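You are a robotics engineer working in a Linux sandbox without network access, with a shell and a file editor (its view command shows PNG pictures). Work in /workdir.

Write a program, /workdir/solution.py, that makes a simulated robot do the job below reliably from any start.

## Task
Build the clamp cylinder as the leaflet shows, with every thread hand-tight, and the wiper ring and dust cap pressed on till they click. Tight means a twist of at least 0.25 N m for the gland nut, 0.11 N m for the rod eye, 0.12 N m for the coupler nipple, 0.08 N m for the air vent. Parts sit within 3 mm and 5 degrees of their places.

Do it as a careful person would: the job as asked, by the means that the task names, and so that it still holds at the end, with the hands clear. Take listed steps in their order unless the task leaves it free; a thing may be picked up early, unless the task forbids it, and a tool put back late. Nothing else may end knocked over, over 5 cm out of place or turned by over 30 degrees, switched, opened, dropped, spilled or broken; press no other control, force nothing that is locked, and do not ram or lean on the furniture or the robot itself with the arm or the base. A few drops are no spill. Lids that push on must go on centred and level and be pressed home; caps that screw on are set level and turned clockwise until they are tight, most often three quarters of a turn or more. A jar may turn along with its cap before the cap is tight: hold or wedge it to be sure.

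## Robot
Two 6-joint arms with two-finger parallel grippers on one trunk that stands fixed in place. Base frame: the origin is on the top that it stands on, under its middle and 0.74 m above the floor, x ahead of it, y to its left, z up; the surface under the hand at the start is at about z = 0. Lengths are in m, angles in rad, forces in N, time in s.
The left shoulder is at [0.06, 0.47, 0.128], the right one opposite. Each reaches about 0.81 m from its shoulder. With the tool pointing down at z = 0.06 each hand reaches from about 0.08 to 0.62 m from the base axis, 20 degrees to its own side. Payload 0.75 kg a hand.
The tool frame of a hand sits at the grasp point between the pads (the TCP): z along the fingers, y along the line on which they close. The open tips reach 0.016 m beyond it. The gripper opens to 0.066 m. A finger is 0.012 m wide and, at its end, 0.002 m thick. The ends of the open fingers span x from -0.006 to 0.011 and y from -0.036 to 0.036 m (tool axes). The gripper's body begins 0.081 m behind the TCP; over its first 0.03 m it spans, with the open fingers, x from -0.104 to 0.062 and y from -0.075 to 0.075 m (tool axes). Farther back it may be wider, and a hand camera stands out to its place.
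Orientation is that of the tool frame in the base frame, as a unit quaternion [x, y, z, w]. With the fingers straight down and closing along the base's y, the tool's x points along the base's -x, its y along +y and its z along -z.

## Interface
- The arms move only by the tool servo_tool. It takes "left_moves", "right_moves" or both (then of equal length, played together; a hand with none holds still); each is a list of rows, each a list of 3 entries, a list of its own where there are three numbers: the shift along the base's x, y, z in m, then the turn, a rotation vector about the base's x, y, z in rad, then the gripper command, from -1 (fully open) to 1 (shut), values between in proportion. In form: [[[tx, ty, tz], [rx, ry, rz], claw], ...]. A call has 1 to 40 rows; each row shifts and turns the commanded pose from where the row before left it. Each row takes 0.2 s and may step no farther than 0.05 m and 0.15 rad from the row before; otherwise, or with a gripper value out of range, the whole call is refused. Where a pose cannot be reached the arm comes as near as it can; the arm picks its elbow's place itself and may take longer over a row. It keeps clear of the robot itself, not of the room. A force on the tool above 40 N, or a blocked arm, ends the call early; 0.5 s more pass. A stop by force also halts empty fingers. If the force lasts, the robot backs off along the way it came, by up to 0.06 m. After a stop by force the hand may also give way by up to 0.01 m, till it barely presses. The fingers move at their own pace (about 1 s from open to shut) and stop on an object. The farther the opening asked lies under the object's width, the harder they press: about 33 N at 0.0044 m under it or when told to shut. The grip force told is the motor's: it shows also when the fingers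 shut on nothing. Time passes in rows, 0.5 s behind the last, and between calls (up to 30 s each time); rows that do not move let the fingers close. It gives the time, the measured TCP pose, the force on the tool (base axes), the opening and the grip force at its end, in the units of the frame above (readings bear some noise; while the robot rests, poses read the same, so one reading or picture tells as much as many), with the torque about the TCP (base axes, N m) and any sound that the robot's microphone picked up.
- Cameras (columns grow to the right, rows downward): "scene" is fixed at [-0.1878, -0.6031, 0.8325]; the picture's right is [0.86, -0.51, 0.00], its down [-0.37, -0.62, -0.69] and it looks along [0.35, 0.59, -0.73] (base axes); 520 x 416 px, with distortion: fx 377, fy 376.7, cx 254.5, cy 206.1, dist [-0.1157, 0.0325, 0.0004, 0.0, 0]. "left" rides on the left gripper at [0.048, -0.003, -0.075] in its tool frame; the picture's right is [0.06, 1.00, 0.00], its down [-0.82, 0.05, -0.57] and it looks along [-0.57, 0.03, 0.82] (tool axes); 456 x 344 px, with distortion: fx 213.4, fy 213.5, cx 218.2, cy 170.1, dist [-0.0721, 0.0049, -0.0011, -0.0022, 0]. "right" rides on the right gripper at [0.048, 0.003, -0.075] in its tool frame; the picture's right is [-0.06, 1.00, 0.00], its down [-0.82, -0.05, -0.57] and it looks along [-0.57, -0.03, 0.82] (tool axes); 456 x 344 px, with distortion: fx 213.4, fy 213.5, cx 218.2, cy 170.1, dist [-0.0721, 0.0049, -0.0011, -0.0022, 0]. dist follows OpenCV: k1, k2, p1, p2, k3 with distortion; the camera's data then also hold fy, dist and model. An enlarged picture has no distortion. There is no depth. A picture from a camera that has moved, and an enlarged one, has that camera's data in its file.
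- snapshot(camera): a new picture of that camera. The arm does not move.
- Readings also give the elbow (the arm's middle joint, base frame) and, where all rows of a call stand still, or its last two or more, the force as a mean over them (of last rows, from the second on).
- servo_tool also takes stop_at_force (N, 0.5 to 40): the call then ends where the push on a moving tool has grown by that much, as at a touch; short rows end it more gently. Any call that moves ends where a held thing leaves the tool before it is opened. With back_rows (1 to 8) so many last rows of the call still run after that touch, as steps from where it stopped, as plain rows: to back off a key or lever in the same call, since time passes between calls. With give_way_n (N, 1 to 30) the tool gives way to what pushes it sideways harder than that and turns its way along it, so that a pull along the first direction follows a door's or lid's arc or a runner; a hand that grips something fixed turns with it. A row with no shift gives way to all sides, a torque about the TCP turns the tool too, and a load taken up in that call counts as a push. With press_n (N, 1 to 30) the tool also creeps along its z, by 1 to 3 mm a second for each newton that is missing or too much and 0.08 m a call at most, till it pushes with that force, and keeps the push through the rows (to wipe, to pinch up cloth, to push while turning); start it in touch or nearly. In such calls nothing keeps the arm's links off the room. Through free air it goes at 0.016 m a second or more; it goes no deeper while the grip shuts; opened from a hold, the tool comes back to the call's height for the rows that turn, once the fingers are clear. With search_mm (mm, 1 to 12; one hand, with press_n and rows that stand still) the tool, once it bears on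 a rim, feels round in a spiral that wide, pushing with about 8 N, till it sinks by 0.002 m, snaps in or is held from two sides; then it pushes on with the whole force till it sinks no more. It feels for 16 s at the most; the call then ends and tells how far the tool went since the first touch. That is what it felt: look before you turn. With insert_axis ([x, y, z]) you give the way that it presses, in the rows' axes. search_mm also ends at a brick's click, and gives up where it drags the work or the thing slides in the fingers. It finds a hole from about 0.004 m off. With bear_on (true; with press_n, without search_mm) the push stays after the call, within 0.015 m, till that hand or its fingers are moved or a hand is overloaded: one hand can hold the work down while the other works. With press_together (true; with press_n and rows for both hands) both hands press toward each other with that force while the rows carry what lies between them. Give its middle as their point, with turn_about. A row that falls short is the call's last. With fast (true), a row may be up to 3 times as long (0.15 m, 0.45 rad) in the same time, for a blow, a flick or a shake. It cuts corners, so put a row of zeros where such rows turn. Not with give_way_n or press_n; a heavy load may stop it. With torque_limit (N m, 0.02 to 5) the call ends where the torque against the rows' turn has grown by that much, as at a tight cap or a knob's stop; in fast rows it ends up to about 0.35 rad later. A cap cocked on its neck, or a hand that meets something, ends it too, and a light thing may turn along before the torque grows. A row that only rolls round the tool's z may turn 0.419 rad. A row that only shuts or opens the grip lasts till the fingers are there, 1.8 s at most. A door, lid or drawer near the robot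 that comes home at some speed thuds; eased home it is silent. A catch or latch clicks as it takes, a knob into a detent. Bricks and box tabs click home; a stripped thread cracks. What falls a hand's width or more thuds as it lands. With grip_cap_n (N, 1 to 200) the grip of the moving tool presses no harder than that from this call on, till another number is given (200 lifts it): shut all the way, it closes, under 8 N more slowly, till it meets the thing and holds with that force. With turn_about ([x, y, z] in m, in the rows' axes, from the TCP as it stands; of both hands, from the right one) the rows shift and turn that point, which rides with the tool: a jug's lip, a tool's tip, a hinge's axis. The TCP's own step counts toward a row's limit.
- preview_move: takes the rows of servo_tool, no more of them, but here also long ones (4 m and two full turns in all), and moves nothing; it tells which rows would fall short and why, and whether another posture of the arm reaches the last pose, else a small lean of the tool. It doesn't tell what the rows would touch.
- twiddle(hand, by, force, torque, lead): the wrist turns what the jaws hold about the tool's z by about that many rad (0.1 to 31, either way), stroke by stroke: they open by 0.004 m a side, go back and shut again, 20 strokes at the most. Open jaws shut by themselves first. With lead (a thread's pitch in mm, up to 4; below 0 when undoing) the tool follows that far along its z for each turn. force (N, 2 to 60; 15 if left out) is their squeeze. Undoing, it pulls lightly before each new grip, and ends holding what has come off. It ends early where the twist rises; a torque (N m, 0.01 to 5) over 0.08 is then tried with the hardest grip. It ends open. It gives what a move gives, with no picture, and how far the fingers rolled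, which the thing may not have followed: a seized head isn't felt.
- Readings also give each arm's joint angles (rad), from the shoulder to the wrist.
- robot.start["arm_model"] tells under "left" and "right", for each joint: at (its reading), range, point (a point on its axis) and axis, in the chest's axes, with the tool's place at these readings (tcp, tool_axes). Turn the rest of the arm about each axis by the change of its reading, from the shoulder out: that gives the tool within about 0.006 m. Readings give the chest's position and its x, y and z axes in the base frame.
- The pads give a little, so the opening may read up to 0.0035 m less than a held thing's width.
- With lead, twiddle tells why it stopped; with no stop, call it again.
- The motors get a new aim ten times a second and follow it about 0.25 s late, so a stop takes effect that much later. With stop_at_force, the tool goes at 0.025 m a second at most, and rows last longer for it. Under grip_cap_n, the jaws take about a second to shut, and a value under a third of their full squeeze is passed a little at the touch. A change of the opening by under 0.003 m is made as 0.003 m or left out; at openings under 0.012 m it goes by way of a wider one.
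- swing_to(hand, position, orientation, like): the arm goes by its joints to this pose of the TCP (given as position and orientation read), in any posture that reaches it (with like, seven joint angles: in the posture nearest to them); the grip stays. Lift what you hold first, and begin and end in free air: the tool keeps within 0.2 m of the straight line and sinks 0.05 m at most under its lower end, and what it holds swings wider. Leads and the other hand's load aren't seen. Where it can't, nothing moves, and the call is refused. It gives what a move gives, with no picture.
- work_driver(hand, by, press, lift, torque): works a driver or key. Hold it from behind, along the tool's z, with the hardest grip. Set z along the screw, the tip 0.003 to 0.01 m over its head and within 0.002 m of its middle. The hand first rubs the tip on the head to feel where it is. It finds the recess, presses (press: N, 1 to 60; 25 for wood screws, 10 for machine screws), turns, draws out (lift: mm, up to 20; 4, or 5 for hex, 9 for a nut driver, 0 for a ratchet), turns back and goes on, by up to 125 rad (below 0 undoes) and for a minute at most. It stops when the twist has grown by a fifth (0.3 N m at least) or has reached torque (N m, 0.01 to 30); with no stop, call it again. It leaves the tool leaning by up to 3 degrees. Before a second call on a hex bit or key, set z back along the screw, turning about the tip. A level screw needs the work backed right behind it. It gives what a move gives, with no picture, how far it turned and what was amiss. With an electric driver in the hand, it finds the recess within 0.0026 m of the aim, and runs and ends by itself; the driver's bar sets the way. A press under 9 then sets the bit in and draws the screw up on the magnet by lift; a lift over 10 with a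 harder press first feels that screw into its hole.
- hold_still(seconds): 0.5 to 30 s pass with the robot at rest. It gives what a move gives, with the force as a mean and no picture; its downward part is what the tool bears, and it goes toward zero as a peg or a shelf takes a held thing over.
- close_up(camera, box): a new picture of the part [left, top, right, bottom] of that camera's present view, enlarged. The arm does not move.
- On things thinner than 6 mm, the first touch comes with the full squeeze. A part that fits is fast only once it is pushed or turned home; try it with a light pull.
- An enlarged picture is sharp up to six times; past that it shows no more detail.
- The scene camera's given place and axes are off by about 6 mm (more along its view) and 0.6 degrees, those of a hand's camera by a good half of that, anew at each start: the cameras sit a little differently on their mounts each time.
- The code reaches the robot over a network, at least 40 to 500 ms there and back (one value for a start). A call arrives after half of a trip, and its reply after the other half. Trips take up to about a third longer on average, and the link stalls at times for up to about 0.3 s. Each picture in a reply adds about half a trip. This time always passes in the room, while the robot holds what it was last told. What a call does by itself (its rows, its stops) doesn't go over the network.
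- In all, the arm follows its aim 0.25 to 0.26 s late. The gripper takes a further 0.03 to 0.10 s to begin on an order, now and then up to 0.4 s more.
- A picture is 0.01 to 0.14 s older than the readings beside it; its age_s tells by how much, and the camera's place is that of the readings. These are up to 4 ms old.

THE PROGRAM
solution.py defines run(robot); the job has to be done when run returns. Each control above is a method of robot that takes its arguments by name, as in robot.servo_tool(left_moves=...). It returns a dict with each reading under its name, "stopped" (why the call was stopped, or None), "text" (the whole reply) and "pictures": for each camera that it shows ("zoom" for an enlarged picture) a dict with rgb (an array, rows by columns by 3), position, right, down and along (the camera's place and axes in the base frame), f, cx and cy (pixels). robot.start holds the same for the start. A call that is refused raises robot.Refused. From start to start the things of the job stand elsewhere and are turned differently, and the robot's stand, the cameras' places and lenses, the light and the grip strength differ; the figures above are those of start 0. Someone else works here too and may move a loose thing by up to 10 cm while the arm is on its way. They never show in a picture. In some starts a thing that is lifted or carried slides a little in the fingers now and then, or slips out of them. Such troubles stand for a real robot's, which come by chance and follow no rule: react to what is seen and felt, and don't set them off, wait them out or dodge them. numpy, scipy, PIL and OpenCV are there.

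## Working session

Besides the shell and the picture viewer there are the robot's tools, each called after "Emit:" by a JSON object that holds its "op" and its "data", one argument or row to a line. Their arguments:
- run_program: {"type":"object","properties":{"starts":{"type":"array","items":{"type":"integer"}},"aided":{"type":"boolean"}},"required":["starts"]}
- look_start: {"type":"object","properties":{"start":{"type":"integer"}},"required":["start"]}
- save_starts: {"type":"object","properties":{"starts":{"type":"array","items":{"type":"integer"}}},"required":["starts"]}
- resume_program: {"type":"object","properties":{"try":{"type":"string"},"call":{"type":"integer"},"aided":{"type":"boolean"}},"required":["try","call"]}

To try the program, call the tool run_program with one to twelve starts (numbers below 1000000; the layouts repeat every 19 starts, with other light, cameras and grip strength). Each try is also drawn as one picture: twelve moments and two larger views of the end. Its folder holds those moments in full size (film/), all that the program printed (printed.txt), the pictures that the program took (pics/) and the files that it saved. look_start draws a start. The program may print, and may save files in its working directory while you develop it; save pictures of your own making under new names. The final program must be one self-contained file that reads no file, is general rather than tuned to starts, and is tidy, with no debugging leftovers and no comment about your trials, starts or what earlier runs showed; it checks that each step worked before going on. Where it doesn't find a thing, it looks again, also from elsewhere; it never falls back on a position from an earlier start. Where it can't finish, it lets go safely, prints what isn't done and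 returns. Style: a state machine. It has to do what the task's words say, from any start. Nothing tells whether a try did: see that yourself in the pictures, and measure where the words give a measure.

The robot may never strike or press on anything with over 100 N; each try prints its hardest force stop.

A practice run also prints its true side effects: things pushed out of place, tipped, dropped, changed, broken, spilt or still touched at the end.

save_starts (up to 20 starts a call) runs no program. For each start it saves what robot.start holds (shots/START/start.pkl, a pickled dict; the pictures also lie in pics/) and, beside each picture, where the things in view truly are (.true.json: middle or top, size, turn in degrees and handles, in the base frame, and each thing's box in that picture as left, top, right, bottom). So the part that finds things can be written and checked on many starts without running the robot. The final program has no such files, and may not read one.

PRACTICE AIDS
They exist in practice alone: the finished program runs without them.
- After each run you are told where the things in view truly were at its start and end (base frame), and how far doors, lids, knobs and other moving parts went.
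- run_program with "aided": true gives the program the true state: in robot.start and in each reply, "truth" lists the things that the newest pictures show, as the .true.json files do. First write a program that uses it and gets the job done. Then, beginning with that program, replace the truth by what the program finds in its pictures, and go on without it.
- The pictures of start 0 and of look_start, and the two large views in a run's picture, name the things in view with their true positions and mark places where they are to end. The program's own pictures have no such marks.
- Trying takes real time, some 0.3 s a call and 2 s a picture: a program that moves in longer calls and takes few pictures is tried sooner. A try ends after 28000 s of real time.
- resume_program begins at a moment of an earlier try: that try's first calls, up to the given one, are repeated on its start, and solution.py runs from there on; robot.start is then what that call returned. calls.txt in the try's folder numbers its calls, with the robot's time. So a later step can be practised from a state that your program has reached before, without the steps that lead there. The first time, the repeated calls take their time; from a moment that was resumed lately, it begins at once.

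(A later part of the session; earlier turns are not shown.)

```bash
cd /workdir; ls; wc -l src/*; cat solution.py; cat src/70_plan.py
```

```text
build.py
dev
mont.py
pics
runs
shots
solution.py
src
start0
   97 src/10_maths.py
  157 src/20_solids.py
   81 src/30_shapes.py
  301 src/40_arm.py
  192 src/50_view.py
   63 src/55_calib.py
  174 src/60_things.py
  318 src/65_world.py
  218 src/70_plan.py
  367 src/80_job.py
 1968 total
import sys; sys.path.insert(0,'/workdir/dev')
from drive import *
def pre(j):
    w,a,p=j.world,j.arm,j.part
    p.put_on(w.base,frame(p.port+Z*.066))
    a.claw=1-2*.031/OPEN
    w.measure(a,w.base);w.measure_mounted(a,p)
    for rep in range(2):
        g=j.planner.seated(a,p);j.hover(g);j.grip(g)
        log('PULL')
        for i in range(14):
            a.send([np.r_[0,0,1.5*MM,0,0,0],np.zeros(6),np.zeros(6)])
            if j.height>.070: break
        w.measure_held(a,p)
        log('PUSH')
        j.yaw=heading(-a.tool[:3,0]);j.lower(.068);w.link.heard=''
        for f in(10,15,20): a.press(f)
        a.relax();j.let_go();w.measure(a,w.base);w.measure_mounted(a,p)
        j.levels=[];j.tries=0
        j.tamp();w.measure(a,w.base);w.measure_mounted(a,p)
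    raise SystemExit
def run(robot):
    try: drive(robot,'046_start2/309',pre=pre)
    except SystemExit: pass
# ---------------------------------------------------------------- planning

YAWS = np.arange(24) * PI / 12


def stands(pose):
    return pose[2, 2] > 0.9


class Grasp:
    """A way for an arm to take a part at some pose.

    The hand has a yaw and a lean, and leans back by turn before it sets the part down.
    """

    def __init__(self, arm, part, pose, yaw, lean=0.0, turn=0.0):
        self.arm, self.part, self.pose = arm, part, pose
        self.yaw, self.lean, self.turn = yaw, lean, turn
        rotation = pointing(yaw, lean)
        sideways = abs(rotation[:, 1] @ pose[:3, 2]) < 0.5
        at_waist = stands(pose) or part.flats and sideways
        middle = carry(pose, Z * part.waist if at_waist else part.centre)
        aside = 0.7 * MM if part.torque and stands(pose) else 2.5 * MM
        tool = frame(middle - rotation @ [aside, 0, TIP - part.depth], rotation)
        self.tool = raised(tool, max(0, 1.5 * MM - carry(tool, FINGER_SKINS[0])[:, 2].min()))
        self.local = inverse(self.tool) @ pose
        top = carry(pose, part.points)[:, 2].max()
        self.rise = max(40 * MM, top + TIP + 8 * MM - self.tool[2, 3])
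        self.width = 2 * np.abs(part.between_pads(self.local)).max()
        self.gap, self.ease = OPEN, -np.inf


def holding(local, yaw, lean, axis):
    """The hand's rotation, near some yaw and lean, that puts the held part's axis along axis."""
    rotation = pointing(yaw, lean)
    return aligning(rotation @ local[:3, 2], axis) @ rotation


class Planner:
    """Chooses arms, grasps and stopovers on the table."""

    def __init__(self, world):
        self.world = world
        self.failed, self.carries = [], 0

    def obstacles(self, without):
        return self.world.bodies(without) + [WALLS]

    def ease(self, arm, tool, heights, gap, obstacles):
        """How easily the hand passes some heights above a pose: at best 1, and -inf if it can't."""
        postures = [arm.solve(raised(tool, height)) for height in heights]
        if any(q is None for q in postures) or np.ptp(postures, axis=0).max() > 1:
            return -np.inf
        points, room = hand_skin(gap), 2 * carry(tool, PALM_SKIN)[:, 2].min()
        for q in postures:
            room = min(room, arm.room(q, points, obstacles))
            if room < 0:
                return -np.inf
        return min(room / 0.008 - 0.5, 0.9 + room / 0.3) - max(map(arm.strain, postures))

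    def grasp(self, arm, part, pose, leans=(0,), turn=0.0):
        """The easiest grasp of a part at some pose."""
        if abs(pose[2, 2]) < 0.9:
            yaws = heading(-pose[:3, 2]) + np.arange(1 if turn else 4) * PI / 2
        elif part.flats:
            yaws = heading(pose[:3, 0]) + np.arange(part.flats) * 2 * PI / part.flats
        else:
            yaws = YAWS
        obstacles = self.obstacles([part])
        options = [Grasp(arm, part, pose, yaw, lean, turn) for yaw in yaws for lean in leans]
        for grasp in options:
            if grasp.width > 60 * MM or arm.solve(grasp.tool) is None \
                    or clearance(carry(grasp.tool, PALM_SKIN), [(part.shape, pose)]) < 2 * MM:
                continue
            for spare, cost in ((20 * MM, 0), (10 * MM, 0.3)):
                gap = min(grasp.width + spare, OPEN)
                ease = self.ease(arm, grasp.tool, np.linspace(0, grasp.rise, 3), gap, obstacles) - cost
                if ease > grasp.ease:
                    grasp.ease, grasp.gap = ease, gap
                if ease > 0.6:
                    break
            grasp.ease -= 0.4 * abs(grasp.lean) * (not turn) + 0.5 * abs(grasp.local[1, 2])
            grasp.ease -= 0.5 * sum(norm(difference(grasp.tool, old) * [9, 9, 9, 1, 1, 1]) < 0.5
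                                    for old in self.failed)
        return max(options, key=lambda grasp: grasp.ease)

    def turning(self, arm, part, pose):
        return self.grasp(arm, part, pose, [0.87], PI / 2)

    # mounting

    def assembly(self):
        base = self.world.base
        return [base] + [part for part in self.world.parts if part.parent is base]

    def over_port(self, part, local, yaw, height):
        """The tool's pose that holds a part upright, its foot at some height on its way."""
        rotation = holding(local, yaw, 0, Z)
        foot = carry(self.world.base.pose, part.port + Z * height)
        return frame(foot - rotation @ local[:3, 3], rotation)

    def mounting(self, arm, part, local):
        """The ease and the yaw of the best way down; a thread starts where the hand can turn far."""
        obstacles, options = self.obstacles(self.assembly()), []
        heights = np.linspace(0, part.rims[0] + 10 * MM - part.entry, 3)
        for yaw in YAWS:
            tool = self.over_port(part, local, yaw, part.entry)
            ease = self.ease(arm, tool, heights, part.width, obstacles)
            if part.torque and ease > -np.inf:
                ease += 0.15 * (self.free_roll(arm, arm.solve(tool), 1) - 5)
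            options.append((ease, yaw))
        return max(options)

    def seated(self, arm, part, turning=False):
        """The grasp of a part in its place that is nearest at hand, or that can turn it farthest."""
        obstacles, place, count = self.obstacles(self.assembly()), part.pose[:3, 3], part.flats or 24
        place = place + Z * part.sinks * max(0, BARREL_TOP + MM + part.depth - part.waist - place[2])
        options = []
        for yaw in heading(part.pose[:3, 0]) + np.arange(count) * 2 * PI / count:
            grasp = Grasp(arm, part, frame(place, rot(Z * yaw)), yaw)
            q = arm.solve(grasp.tool)
            if q is not None and arm.room(q, hand_skin(part.width + 16 * MM), obstacles) > 0:
                options.append((self.free_roll(arm, q, 1) if turning else -abs(q[5] - arm.q[5]), yaw, grasp))
        if not options:
            raise Trouble(f"the {part} is out of reach in its place")
        return max(options)[2]

    def free_roll(self, arm, q, way):
        """How far the hand can turn from a posture, clockwise (1) or back (-1)."""
        obstacles, points = self.obstacles(self.assembly()), hand_skin(OPEN)
        limit = 2.95 - way * q[5]
        for angle in np.arange(0.2, limit + 0.2, 0.2):
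            tool = arm.tool_at(q) @ spin(way * min(angle, limit))
            if clearance(carry(tool, points), obstacles, 0.01) < 6 * MM:
                return angle - 0.2
        return max(limit, 0)

    # stopovers

    def free_cells(self, part, arms):
        """Places on the table with room around them that suit the arms, the best first."""
        cells = grid(np.arange(-0.01, 0.5, 0.015), np.arange(-0.5, 0.5, 0.015), [0.01])
        room = gaps(cells, self.obstacles([part])) - part.size[:2].max() / 2
        merit = np.minimum(room, 0.06) - 0.02 * norm(cells - part.middle, axis=1)
        for arm in arms:
            reach = norm((cells - arm.shoulder)[:, :2], axis=1)
            merit -= 0.2 * np.maximum(abs(reach - 0.34) - 0.07, 0) + (reach > 0.57)
        merit[room < 12 * MM] = -1
        while merit.max() > -0.5:
            cell = cells[merit.argmax()]
            merit[norm(cells - cell, axis=1) < 0.04] = -1
            yield cell

    def laying(self, grasp, local, cell, yaw):
        """The tool's pose that sets a part down at a cell."""
        part, lean = grasp.part, grasp.lean - grasp.turn
        if not grasp.turn:
            tilt = angle_between(grasp.pose[:3, 2], Z)
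        else:
            tilt = 0 if grasp.pose[2, 2] > -0.9 else min(part.tilts, key=lambda tilt: abs(tilt - PI / 2))
        level = unit(pointing(yaw, lean) @ local[:3, 2] * [1, 1, 0])
        tool = frame(rotation=holding(local, yaw, lean, np.cos(tilt) * Z + np.sin(tilt) * level))
        shift = cell - carry(tool @ local, part.centre)
        shift[2] = -carry(tool @ local, part.points)[:, 2].min()
        return frame(shift) @ tool

    def outlook(self, part, pose, fitters):
        """How near a part at some pose is to being mounted; each stopover costs 1."""
        if stands(pose):
            return max([-2] + [min(self.grasp(arm, part, pose).ease, ease) for arm, ease in fitters.items()])
        return max(self.turning(arm, part, pose).ease - (1 if arm in fitters else 1.3)
                   for arm in self.world.arms) - (pose[2, 2] < -0.9)

    def stopover(self, grasp, local, fitters):
        """The merit, cell and hand's yaw of the best place to set a part down for another grasp."""
        arm, part = grasp.arm, grasp.part
        obstacles, best = self.obstacles([part]), (-np.inf, None, None)
        lists = [self.free_cells(part, {arm, other}) for other in self.world.arms
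                 if other in fitters or other is arm]
        cells = (cell for pair in itertools.zip_longest(*lists) for cell in pair if cell is not None)
        for count, cell in enumerate(itertools.islice(cells, 16)):
            options = []
            for yaw in YAWS[::2]:
                tool = self.laying(grasp, local, cell, yaw)
                ease = self.ease(arm, tool, (0, 0.02, 0.05), grasp.width + 16 * MM, obstacles)
                if ease > -np.inf and clearance(carry(tool @ local, part.points), obstacles) > 10 * MM:
                    options.append((ease, yaw, tool @ local))
            options.sort(key=lambda option: -option[0])
            for ease, yaw, laid in options[:1] if options and stands(options[0][2]) else options:
                merit = 0.5 * ease + self.outlook(part, laid, fitters) - 0.02 * count
                if merit > best[0]:
                    best = merit, cell, yaw
            if best[0] > 1.2 - 0.1 * count:
                break
        return best

    def fitters(self, part):
        """The arms that can mount a part, and how easily."""
        local = Grasp(None, part, np.eye(4), 0).local
        eases = {arm: self.mounting(arm, part, local)[0] for arm in self.world.arms}
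        return {arm: ease for arm, ease in eases.items() if ease > max(eases.values()) - 0.5}

    def plan(self, part):
        """The next grasp of a part, if there is any, and whether it is the one that mounts it."""
        fitters, pose, options = self.fitters(part), part.pose, [(-np.inf, None, False)]
        if not fitters:
            raise Trouble(f"no arm can reach the place of the {part}")
        for arm in fitters if stands(pose) else []:
            grasp = self.grasp(arm, part, pose)
            options.append((1.5 * min(grasp.ease, fitters[arm]) + 1, grasp, True))
        for turn, arm in itertools.product([False] if stands(pose) else [True, False], self.world.arms):
            if max(option[0] for option in options) > 1.2 - (not turn and not stands(pose)):
                break
            grasp = self.turning(arm, part, pose) if turn else self.grasp(arm, part, pose, (-0.6, -0.3, 0, 0.3))
            if grasp.ease > -np.inf:
                merit = self.stopover(grasp, grasp.local, fitters)[0] + grasp.ease - 1
                options.append((merit - (0 if turn else 0.5 * self.carries), grasp, False))
        return max(options, key=lambda option: option[0])[1:]
```

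```bash
cd /workdir; cat src/80_job.py
```

```text
# ---------------------------------------------------------------- the job

class Job:
    """The state machine.  A state is a method that returns the next state."""

    PATIENCE = 20       # grasps and troubles with one part before giving up

    def __init__(self, robot):
        self.world = World(robot)
        self.planner = Planner(self.world)
        self.todo = list(self.world.parts)
        self.arm, self.grasp, self.yaw = self.world.arms[0], None, 0.0
        self.mounts = False     # whether the present grasp is meant to mount the part
        self.levels = []        # the part's height each time the hand had it in its place
        self.fast = False       # whether the part has clicked or become tight
        self.efforts = self.tries = 0

    def run(self, state=None):
        state = state or self.survey
        while state:
            try:
                state = state()
            except Trouble as trouble:
                print(f"{state.__name__}: {trouble}")
                self.efforts += 1
                state = self.recover if self.efforts < self.PATIENCE + 4 else \
                    None if state == self.stop else self.stop
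        print("Not done: " + ", ".join(map(str, self.todo)) if self.todo else "The cylinder is built.")

    @property
    def part(self):
        return self.todo[0]

    @property
    def height(self):
        """How high the foot of the part is above the table."""
        return self.part.pose[2, 3]

    @property
    def skew(self):
        """How far the rod eye has to turn clockwise to lie along the body; 0 for other parts."""
        angle = heading((inverse(self.world.base.pose) @ self.part.pose)[:3, 0])
        return (angle + 0.05) % PI - 0.05 if self.part.flats == 2 else 0

    # states

    def survey(self):
        self.world.survey()
        for thing in self.world.things:
            if thing.trust <= SURE:
                self.world.find(thing)
        return self.choose

    def choose(self):
        """Finds the next part and plans how to take it."""
        if not self.todo or self.efforts >= self.PATIENCE:
            return self.stop
        self.efforts += 1
        self.fast, self.levels, self.tries = False, [], 0
        self.locate(self.world.base)
        self.locate(self.part)
        self.grasp, self.mounts = self.planner.plan(self.part)
        if self.grasp is None:
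            self.part.lose()
            raise Trouble(f"no way to take the {self.part}")
        self.arm = self.grasp.arm
        return self.pick

    def pick(self):
        world, arm, part, grasp = self.world, self.arm, self.part, self.grasp
        self.planner.failed.append(grasp.tool)
        arm.aim_gap(grasp.gap)
        world.reach(arm, raised(grasp.tool, grasp.rise))
        self.look_at(part)
        moved = difference(part.pose, grasp.pose)
        if norm(moved[:3]) > 8 * MM or abs(moved[5]) > 0.2:
            self.planner.failed.pop()
            return self.choose
        self.grasp = Grasp(arm, part, part.pose, grasp.yaw + moved[5], grasp.lean, grasp.turn)
        self.grip(self.grasp)
        self.moved(arm.lift(40 * MM))
        self.look_at_load()
        self.planner.failed.pop()
        return self.insert if self.mounts else self.set_down

    def set_down(self):
        """Puts the part on the table for another grasp, turned if need be."""
        world, planner, arm, part = self.world, self.planner, self.arm, self.part
        _, cell, yaw = planner.stopover(self.grasp, part.local, planner.fitters(part))
        if cell is None:
            raise Trouble(f"no room to set the {part} down")
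        world.reach(arm, raised(planner.laying(self.grasp, part.local, cell, yaw), 25 * MM))
        self.look_at_load()
        goal = planner.laying(self.grasp, part.local, cell, yaw)
        self.descend(goal, (12 * MM, 5 * MM))
        arm.settle(raised(goal, 4 * MM), aside=3 * MM)
        for _ in range(5):
            before = arm.tool
            if before[2, 3] < goal[2, 3] - 0.5 * MM:
                break
            self.moved(arm.line(raised(before, -2 * MM)))
            if arm.tool[2, 3] > before[2, 3] - 0.5 * MM and before[2, 3] < goal[2, 3] + 1.5 * MM:
                break
        part.put_at(part.levelled(part.pose))
        planner.carries += not self.grasp.turn
        arm.set_gap(self.grasp.width + 16 * MM)
        self.moved(arm.lift(Grasp(arm, part, part.pose, yaw, self.grasp.lean - self.grasp.turn).rise))
        self.look_at(part)
        return self.choose

    def insert(self):
        """Brings the part over its place and lowers it past the rims on its way."""
        world, arm, part = self.world, self.arm, self.part
        self.locate(world.base)
        ease, self.yaw = self.planner.mounting(arm, part, part.local)
        if ease == -np.inf:
            return self.set_down
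        world.reach(arm, self.aim(part.rims[0] + 12 * MM))
        self.look_at_load()
        self.look_at(world.base)
        world.link.clicked = False
        for rim in part.rims:
            if self.height > rim + 2 * MM:
                self.lower(rim + 4 * MM)
                arm.settle(self.aim(rim + 4 * MM), ahead=part.local[2, 3])
            if not self.lower(max(rim - 5 * MM, part.entry)) and self.height > rim - 1.5 * MM:
                arm.press(10, search_mm=4)
                arm.relax()
                if self.height > rim - 1.5 * MM:
                    raise Trouble(f"the {part} catches on its way")
        self.lower(part.entry)
        self.levels = [self.height]
        wobbles = norm(carry(part.local, [0 * Z, Z * part.waist])[:, :2], axis=1).max() > 2.5 * MM
        return self.let_go if part.torque and wobbles else self.fasten

    def fasten(self):
        if self.part.torque:
            return self.align if self.fast else self.screw
        return self.press if self.part.push or self.part.clicks or len(self.levels) > 1 else self.let_go

    def press(self):
        """Pushes the held part home, as hard as the fingers hold it.  One in the barrel is wriggled."""
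        options = {"search_mm": 4} if self.part.sinks else {}
        self.push(20 if self.part.clicks else min(5 + 5 * len(self.levels), 25), **options)
        return self.let_go

    def tamp(self):
        """Pushes a part that has not clicked yet from above, with the finger tips."""
        arm, part = self.arm, self.part
        grasp = self.planner.seated(arm, part)
        top = raised(grasp.tool, part.size[2] - part.waist + part.depth)
        self.hover(grasp)
        arm.set_gap(part.width - 11.5 * MM)
        self.descend(top, [5 * MM])
        if not arm.settle(raised(top, 3 * MM), MM):
            raise Trouble(f"the hand cannot get at the {part}")
        self.levels.append(self.height)
        self.push(30)
        self.judge(self.world.link.clicked)
        self.world.base.put_at(self.world.base.pose)
        self.moved(arm.lift(15 * MM))
        arm.set_gap(part.width + 8 * MM)
        return self.check

    def screw(self):
        """One stroke of the hand: brisk while the seat is far, slow near it, and at last by feel.

        It presses where the thread has yet to catch, and where the rod would turn along.
        """
        arm, part = self.arm, self.part
        start, stop = arm.q[5], None
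        end = start + self.planner.free_roll(arm, arm.q, 1) - 0.15
        near = start + (self.height - part.seat - 1.2 * MM) / part.pitch * 2 * PI
        pressed = part.push or self.height > self.levels[0] - part.pitch
        while arm.q[5] < end - 0.1 and not stop:
            brisk = arm.q[5] < near - 0.3
            angle = (min(near, end) if brisk else end) - arm.q[5]
            options = {"press_n": max(3, part.push * (0.5 if brisk else 0.8))} if pressed else {}
            sink = 0 if pressed else angle / 2 / PI * part.pitch
            stop = arm.roll(angle, 0.14 if brisk else 0.06, sink, torque_limit=0.08 + part.torque / 2, **options)
        self.efforts += (arm.q[5] - start) / 2 / PI * part.pitch / (1.5 * MM)
        if stop and "torque" not in stop:
            raise Trouble(stop)
        if stop or part.push and arm.q[5] > near:
            self.judge(self.tighten())
        if pressed:
            arm.relax()
        return self.align if self.fast else self.let_go

    def align(self):
        """Turns the eye, and the rod with it, on until it lies along the body."""
        angle = min(self.skew, self.planner.free_roll(self.arm, self.arm.q, 1))
        if angle > 0.02:
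            self.moved(self.arm.roll(angle, 0.1))
        return self.let_go

    def let_go(self):
        arm, part, base = self.arm, self.part, self.world.base
        part.put_on(base, frame(part.port + Z * self.height, (inverse(base.pose) @ part.pose)[:3, :3]))
        base.put_at(base.pose)      # a new spot, since it may have slid
        arm.set_gap(part.width + (16 if part.flats else 8) * MM)
        self.moved(arm.lift(30 * MM))
        return self.check

    def check(self):
        """Looks whether the part is home.  If it may not be, the hand first turns back for a new grip."""
        world, arm, part = self.world, self.arm, self.part
        self.locate(world.base)
        self.hover(self.planner.seated(arm, part, part.torque and (not self.fast or self.skew > 0.05)))
        base_shows = world.measure(arm, world.base)
        if not world.measure_mounted(arm, part):
            missing = part if base_shows else world.base
            if missing is not part or not (part.sinks and self.levels):
                missing.lose()
                raise Trouble(f"the {missing} is not in its place")
            part.local = frame(Z * part.seat)
        self.fast |= part.clicks and world.link.clicked
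        if self.height > part.seat + (15 if part.sinks else 2.5) * MM:
            self.fast = False
        elif self.skew < 0.05 and (self.fast or not (part.torque or part.clicks)):
            self.todo.pop(0)
            self.efforts = self.planner.carries = 0
            return self.choose
        self.efforts += 0.25 if part.torque else 2
        if self.efforts >= self.PATIENCE:
            return self.stop
        return self.tamp if part.clicks and self.height < part.entry + 2 * MM else self.regrip

    def regrip(self):
        """Takes the part anew where it sits."""
        grasp = self.planner.seated(self.arm, self.part)
        self.hover(grasp)
        self.grip(grasp)
        self.levels.append(self.height)
        return self.fasten

    def recover(self):
        """Frees the hand after a trouble and sees what has become of the part."""
        world, arm = self.world, self.arm
        part = world.load(arm)
        if part and self.levels:
            return self.let_go
        if part and world.base.pose is not None:
            x, y, z = carry(inverse(world.base.pose), part.pose[:3, 3]) - part.port
            if np.hypot(x, y) < 5 * MM and z < (part.rims[0] if arm.gap < 5 * MM else part.entry + 2 * MM):
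                self.levels = [self.height]
                return self.let_go
            if np.hypot(x, y) < 15 * MM and arm.gap > 5 * MM:
                self.moved(arm.lift(max(part.rims[0] - z, 0) + 5 * MM))
        if part and arm.gap > 5 * MM:
            self.moved(arm.lift(15 * MM))
            return self.insert if self.mounts and self.efforts % 4 and self.efforts < self.PATIENCE \
                else self.set_down
        if part:
            part.lose()
        arm.set_gap(arm.gap + 16 * MM * (arm.claw > 0))
        self.moved(arm.lift(30 * MM))
        return self.check if self.todo and self.part.parent is world.base else self.choose

    def stop(self):
        """Puts down what the hand still holds, and takes the hand clear."""
        arm, part = self.arm, self.world.load(self.arm)
        if part:
            arm.line(raised(arm.tool, -carry(part.pose, part.points)[:, 2].min()), stop_at_force=12)
            part.put_at(part.pose)
            arm.set_gap(OPEN)
            arm.lift(50 * MM)
        self.world.park(arm)

    # what the states share

    def moved(self, stop):
        if stop:
            raise Trouble(stop)

    def locate(self, thing):
        if thing.pose is None and not self.world.find(thing):
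            self.efforts += 3
            if thing is self.part:      # it may have fallen into its place
                thing.put_on(self.world.base, frame(thing.port + Z * thing.entry))
            raise Trouble(f"the {thing} is nowhere to be seen")

    def look_at(self, thing):
        if not self.world.measure(self.arm, thing):
            thing.lose()
            raise Trouble(f"the {thing} is not where it was")

    def look_at_load(self):
        if self.arm.gap < 5 * MM:
            raise Trouble(f"the {self.part} is not in the fingers")
        if not self.world.measure_held(self.arm, self.part):
            self.mounts = False

    def hover(self, grasp):
        """Brings the hand over a grasp, by a mere turn where that will do."""
        arm, goal = self.arm, raised(grasp.tool, 30 * MM)
        angle = arm.solve(grasp.tool)[5] - arm.q[5]
        if norm((arm.tool - goal)[:3, 3]) > 15 * MM or abs(angle) > 0.2 + self.planner.free_roll(arm, arm.q, np.sign(angle)):
            self.world.reach(arm, goal)
        elif abs(angle) > 0.15:
            self.moved(arm.roll(angle, 0.4))

    def descend(self, goal, heights):
        """Lowers the hand in stages to some heights above a pose."""
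        for height in heights:
            for _ in range(2):
                self.moved(self.arm.line(raised(goal, height)))
                if self.arm.tool[2, 3] < goal[2, 3] + height + 8 * MM:
                    break
            else:
                raise Trouble("something is in the hand's way")

    def grip(self, grasp):
        arm, part = self.arm, self.part
        above = arm.tool[2, 3] - grasp.tool[2, 3]
        self.descend(grasp.tool, [height for height in (14 * MM, 5 * MM) if height < above])
        aside = 1.2 * MM if part.torque and stands(part.pose) or part.parent else 2 * MM
        if not arm.settle(grasp.tool, aside, 1.2 * MM if grasp.tool[2, 3] < 22 * MM else aside):
            raise Trouble(f"the hand cannot get at the {part}")
        arm.set_gap(0, grip_cap_n=part.squeeze)
        if abs(arm.gap - grasp.width + 1.5 * MM) > 5 * MM:
            raise Trouble(f"the fingers did not close on the {part}")
        local = inverse(arm.tool) @ part.pose
        part.put_on(arm, frame(-Y * np.mean(part.between_pads(local))) @ local)

    def aim(self, height):
        return self.planner.over_port(self.part, self.part.local, self.yaw, height)

    def lower(self, height):
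        """Lowers the held part in short stages; tells whether it got that far."""
        stalls = 0
        while self.height > height + 1.2 * MM and stalls < 2:
            before = self.height
            way = min(before - height, 14 * MM)
            self.moved(self.arm.line(self.aim(before - way), 4 * MM))
            stalls = stalls + 1 if before - self.height < 0.3 * way else 0
        return stalls < 2

    def judge(self, fast):
        """Takes in how a full effort ended.  After many at its seat, a part is as fast as it gets."""
        self.tries += self.levels[-1] < self.part.seat + (2 if self.part.clicks else 1) * MM
        self.fast = fast or self.tries > 3
        if self.fast and not fast:
            print(f"The {self.part} is at its seat, but it is not sure to be fast.")

    def push(self, most, **options):
        """Pushes harder and harder, up to some force or until it clicks."""
        for force in range(10, most + 1, 5):
            stop = self.arm.press(force, **options)
            if self.world.link.clicked or stop and not options:
                break
        self.arm.relax()

    def tighten(self):
        """Turns on in small steps, to well over the twist asked if the fingers hold; tells if it is tight."""
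        arm, part, twists = self.arm, self.part, [0.0]
        for push in np.linspace(1, 1.4, 13) * part.push:
            if arm.roll(0.02, 0.1, **({"press_n": push} if push else {})):
                break
            twists.append(arm.twist)
            if min(twists[-2] + 0.08, twists[-1]) > 1.7 * part.torque + WRIST_FRICTION + 0.04:
                break
        return np.convolve(twists, [0.5, 0.5]).max() > 1.3 * part.torque + WRIST_FRICTION


def run(robot):
    Job(robot).run()
```

```bash
cd /workdir; cat src/40_arm.py
```

```text
# ---------------------------------------------------------------- the arms

OPEN = 66 * MM
TIP = 16 * MM                   # how far the finger tips reach beyond the tool's origin
WRIST_FRICTION = 0.1            # the part of a twist reading that never reaches the fingers
FAST, SLOW = 35 * MM, 8 * MM    # ways per row


class Trouble(Exception):
    """A step did not work; the state machine decides what follows."""


class Arm:
    """One arm: its kinematics, its calibration and its moves.

    Joint vectors are in the motors' terms, mirrored for the left arm so that
    both arms are alike.  Poses are the true ones as far as calibrated.
    """

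    JOINTS = [0, 1, 3, 4, 5, 6]
    AXES = np.array([Z, Y, Y, Z, Y, Z])
    DEAD_BAND = np.array([3.2, 5.5, 5, 0.5, 0.5, 2]) * 1e-3

    def __init__(self, link, side):
        self.link, self.side = link, side
        start = link.last
        model = start["arm_model"][side]
        points = np.array(model["point"])[self.JOINTS] + start["chest position"]
        axes = np.array(model["axis"])[self.JOINTS]
        angles = np.array(model["at"])[self.JOINTS]
        self.signs = np.where(self.AXES[:, 2] > 0, np.sign(axes[0, 2]), 1)
        self.limits = np.sort(np.array(model["range"])[self.JOINTS].T * self.signs, axis=0)
        self.shoulder = points[1]
        turns = self.turns(angles * self.signs)
        tool = frame(np.add(model["tcp"], start["chest position"]), turns[5])
        self.upper = turns[1].T @ (points[2] - points[1]) * [1, 0, 1]
        self.fore = norm(points[4] - points[2])
        self.flange = frame(Z * norm(tool[:3, 3] - points[4]))
        self.offsets = np.zeros(6)
        self.lens = start["pictures"][side]
        self.given_mount = inverse(tool) @ camera_pose(self.lens)
        self.mount = self.given_mount
        self.slack = np.zeros(6)
        self.claw = -1.0
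        self.table_colour = np.array([0.43, -0.18])

    # kinematics

    def turns(self, q):
        return list(itertools.accumulate(map(rot, self.AXES * q[:, None]), np.matmul))

    def chain(self, q):
        """The tool's pose, and a point and the axis of each joint."""
        turns = self.turns(q)
        elbow = self.shoulder + turns[1] @ self.upper
        wrist = elbow + turns[2][:, 2] * self.fore
        points = np.array([self.shoulder] * 2 + [elbow] + [wrist] * 3)
        axes = np.einsum("ijk,ik->ij", turns, self.AXES)
        return frame(wrist, turns[5]) @ self.flange, points, axes

    def tool_at(self, q):
        return self.chain(q + self.offsets)[0]

    def solve(self, pose, spare=0.06):
        """The joints for a pose, elbow up and wrist bent down, or None."""
        wrist = pose @ inverse(self.flange)
        arm = wrist[:3, 3] - self.shoulder
        upper, span = norm(self.upper), norm(arm)
        bend = (span ** 2 - upper ** 2 - self.fore ** 2) / (2 * upper * self.fore)
        if abs(bend) > 0.985:
            return None
        bend, crook = np.arccos(bend), np.arctan2(self.upper[0], self.upper[2])
        lean = np.arccos(arm[2] / span) - np.arcsin(self.fore * np.sin(bend) / span)
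        q = np.array([heading(arm), lean - crook, bend + crook, 0, 0, 0])
        rest = rot(Y * -(q[1] + q[2])) @ rot(Z * -q[0]) @ wrist[:3, :3]
        q[3:] = heading(rest[:2, 2]), np.arccos(rest[2, 2]), np.arctan2(rest[2, 1], -rest[2, 0])
        q = wrap(q - self.offsets)
        inside = (q > self.limits[0] + spare) & (q < self.limits[1] - spare)
        return q if inside.all() and q[4] > 0.25 else None

    def aloft(self, waist, radius, yaw=0.0, tilt=0.0):
        """A posture with the fingers above all that stands on the table."""
        place = self.shoulder * [1, 1, 0] + [radius * np.cos(waist), radius * np.sin(waist), 0.31]
        return self.solve(frame(place, pointing(waist + yaw, tilt)), 0.15)

    def rising(self, q, height, radius):
        """Postures that lift the hand straight up, leaning it or drawing it in if need be."""
        path, pose = [q], self.tool_at(q)
        while len(path) < 40:
            inward = (self.shoulder - pose[:3, 3]) * [1, 1, 0]
            lift = min(15 * MM, height - pose[2, 3])
            if lift < MM and norm(inward) < radius:
                break
            up, draw = np.r_[Z * lift, 0, 0, 0], np.r_[unit(inward) * 15 * MM, 0, 0, 0]
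            lean = np.r_[0, 0, 0, np.cross(Z, unit(inward)) * 0.06]
            for step in ([up, up + lean, up + draw] if lift >= MM else []) + [draw]:
                q = self.solve(nudged(pose, step), 0.03)
                if q is not None and abs(q - path[-1]).max() < 0.5 \
                        and self.bend(q) > min(0.35, self.bend(path[-1]) - 0.001):
                    break
            else:
                break
            pose = nudged(pose, step)
            path.append(q)
        return path

    def room(self, q, points, obstacles):
        """How much room the links and some points that ride with the tool have, up to 3 cm."""
        tool, joints, _ = self.chain(q + self.offsets)
        crook = self.shoulder + self.turns(q)[1] @ (self.upper * [0.33, 0, 1])
        links = clearance(np.vstack([crook, np.linspace(joints[2], joints[3], 8)]), obstacles, 0.07)
        # The robot will not take the middle of its hand nearer to the arm's foot than this.
        middle = carry(self.chain(q)[0], points[abs(points[:, 0]) < 36 * MM])
        guarded = clearance(middle, [(KEEP_OUT, frame(self.shoulder * [1, 1, 0]))])
        return min(clearance(carry(tool, points), obstacles), links - 0.04, guarded)

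    def bend(self, q):
        """How far the elbow is from straight."""
        return q[2] + self.offsets[2] - np.arctan2(self.upper[0], self.upper[2])

    def strain(self, q):
        """How awkward a posture is: about 0 at ease and 1 near the arm's limits."""
        return (2 * max(0, 0.8 - self.bend(q)) + 2 * max(0, 0.7 - q[4]) + 2 * max(0, q[4] - 1.85)
                + 0.15 * abs(q[3]) + 0.08 * abs(q[5]))

    # readings

    def read(self, name):
        return self.link.last[f"{self.side}_{name}"]

    @property
    def q(self):
        """The joint readings, refined by the finer position reading."""
        q = np.array(self.read("joint angles"))[self.JOINTS] * self.signs
        tool, points, axes = self.chain(q)
        jacobian = np.cross(axes, tool[:3, 3] - points).T
        miss = self.read("position") - tool[:3, 3]
        return q + jacobian.T @ np.linalg.solve(jacobian @ jacobian.T + 0.03 * np.eye(3), miss)

    def q_of(self, picture):
        """The joints at which a picture of the hand's camera was taken."""
        q, goal = self.q, camera_pose(picture) @ inverse(self.given_mount)
        for _ in range(2):
            tool, points, axes = self.chain(q)
            jacobian = np.c_[np.cross(axes, tool[:3, 3] - points), axes].T
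            q = q + np.linalg.lstsq(jacobian, difference(goal, tool), rcond=1e-3)[0]
        return q

    @property
    def tool(self):
        return self.tool_at(self.q)

    pose = tool

    @property
    def gap(self):
        return self.read("finger_gap")

    @property
    def twist(self):
        """The torque with which the hand turns a thing clockwise."""
        return self.read("ft_torque")[2]

    def bodies(self, q):
        """The hand and both links as bodies."""
        tool, points, _ = self.chain(q + self.offsets)
        found = [(PALM, tool)] + [(shape, tool @ pose) for shape, pose in fingers(self.gap)]
        for a, b in (points[1:3], points[2:4]):
            found.append((LINK, frame(a, aligning(Z, b - a))))
        return found

    # moves

    def send(self, rows, **options):
        """Plays rows of shift and turn; tells why the arm stopped, if it did."""
        for first in range(0, len(rows), 40):
            moves = [[list(row[:3]), list(row[3:]), self.claw] for row in rows[first:first + 40]]
            reply = self.link.call("servo_tool", **{f"{self.side}_moves": moves}, **options)
            if reply["stopped"]:
                self.slack = np.zeros(6)
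                return reply["stopped"]
        return None

    def command(self, q):
        """The commanded pose that holds the soft joints at q against weight and friction."""
        tool, points, axes = self.chain(q)
        hand, ahead = carry(tool, -0.11 * Z), np.cross(axes[1], Z)
        sag = np.zeros(6)
        sag[1] = (0.030 * (hand - points[1]) + 0.043 * (points[2] - points[1])) @ ahead
        sag[2] = 0.032 * (hand - points[2]) @ ahead
        return self.chain(q - sag + self.slack * self.DEAD_BAND)[0]

    def follow(self, path, **options):
        """Goes through joint vectors."""
        poses = [self.command(path[0])]
        for before, q in zip(path, path[1:]):
            self.slack = np.where(abs(q - before) > 3e-4, np.sign(q - before), self.slack)
            poses.append(self.command(q))
        stop = self.send([difference(b, a) for a, b in zip(poses, poses[1:])], **options)
        if not stop:
            crept = np.clip(self.slack - (self.q - path[-1]) / self.DEAD_BAND, -1, 1)
            self.slack = np.where(np.ptp(path, axis=0) < 3e-3, crept, self.slack)
        return stop

    def paced(self, corners, pace):
        """A joint path through the corners, in rows that ease in and out."""
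        fine = np.vstack([np.linspace(a, b, 1 + int(20 * abs(b - a).max()), endpoint=False)
                          for a, b in zip(corners, corners[1:])] + [corners[-1]])
        poses = [self.chain(q)[0] for q in fine]
        steps = np.array([difference(b, a) for a, b in zip(poses, poses[1:])])
        rows = np.max([norm(steps[:, :3], axis=1) / pace, norm(steps[:, 3:], axis=1) / 0.12,
                       abs(np.diff(fine, axis=0)).max(1) / 0.15], axis=0)
        done = np.r_[0, np.cumsum(rows + 1e-9)]
        count = int(done[-1]) + 1 + 2 * (done[-1] > 1)
        speed = np.minimum(1, np.minimum(np.arange(count) + 1, count - np.arange(count)) / 2)
        marks = np.r_[0, np.cumsum(speed)] / speed.sum() * done[-1]
        return np.array([np.interp(marks, done, column) for column in fine.T]).T

    def line(self, goal, pace=SLOW, **options):
        """Moves the tool straight to a pose."""
        start = self.tool
        step = difference(goal, start)
        count = int(max(norm(step[:3]) / pace, norm(step[3:]) / 0.1)) + 1
        path = [self.solve(nudged(start, step * (k + 1) / count), 0) for k in range(count)]
        if any(q is None for q in path):
            raise Trouble(f"out of the {self.side} arm's reach")
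        return self.follow([self.q] + path, **options)

    def correct(self, goal):
        """One short step to a pose, which leaves alone the joints that are nearly right."""
        q, aim = self.q, self.solve(goal, 0)
        if aim is None:
            raise Trouble(f"out of the {self.side} arm's reach")
        return self.follow(self.paced([q, np.where(abs(aim - q) < 7e-4, q, aim)], 20 * MM))

    def settle(self, goal, aside=0.7 * MM, height=2 * MM, ahead=0.02):
        """Corrects the tool until a point ahead of it is near its goal; tells if it came close."""
        lead, pushed = frame(Z * ahead), np.zeros(3)
        for _ in range(8):
            miss = difference(goal @ lead, self.tool @ lead)
            if norm(miss[:2]) < aside and abs(miss[2]) < height and norm(miss[3:]) < 0.02:
                return True
            pushed += miss[:3]
            if norm(pushed) > 20 * MM:
                break
            self.correct(goal)
        return norm(difference(goal @ lead, self.tool @ lead)[:3]) < aside + 2.5 * MM

    def lift(self, height):
        q = self.q
        path = self.rising(q, self.tool[2, 3] + height, 1)
        return self.follow(self.paced(path + path[-1:], SLOW))

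    def roll(self, angle, step, sink=0.0, **options):
        """Turns the hand about its axis, clockwise from above, while it sinks."""
        q = self.q
        end = self.solve(raised(self.tool, -sink), -1) if sink else None
        end = np.r_[(q if end is None else end)[:5], q[5] + angle]
        return self.follow(np.linspace(q, end, 2 + int(abs(angle) / step)), **options)

    def press(self, force, **options):
        return self.send(np.zeros((6, 6)), press_n=force, **options)

    def relax(self):
        """Takes the push off the tool, which stays where it is."""
        self.send([np.r_[Z * MM, 0, 0, 0]] * 8, stop_at_force=1)

    def aim_gap(self, gap):
        """Sets the opening that the fingers take on during the next move."""
        self.claw = float(np.clip(1 - 2 * gap / OPEN, -1, 1))

    def set_gap(self, gap, **options):
        """Moves the fingers.  That shakes the joints, so no pull is left on them first."""
        q, before = self.q, self.gap
        pulling, self.slack = self.command(q), np.zeros(6)
        self.aim_gap(gap)
        self.send([difference(self.command(q), pulling), np.zeros(6)], **options)
        while abs(self.gap - gap) > 4 * MM and abs(self.gap - before) > MM and self.read("grip_force") < 8:
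            before = self.gap
            self.send(np.zeros((1, 6)))


class Link:
    """The robot, with its latest readings and whether a click was heard."""

    def __init__(self, robot):
        self.robot, self.last, self.clicked = robot, dict(robot.start), False

    def call(self, control, **arguments):
        try:
            reply = getattr(self.robot, control)(**arguments)
        except self.robot.Refused as refusal:
            raise Trouble(f"refused: {refusal}") from None
        self.last.update(reply)
        self.clicked |= any(sound in str(reply.get("heard")) for sound in ("snap", "click"))
        return reply


def camera_pose(picture):
    axes = np.transpose([picture["right"], picture["down"], picture["along"]])
    return frame(picture["position"], Rotation.from_matrix(axes).as_matrix())
```

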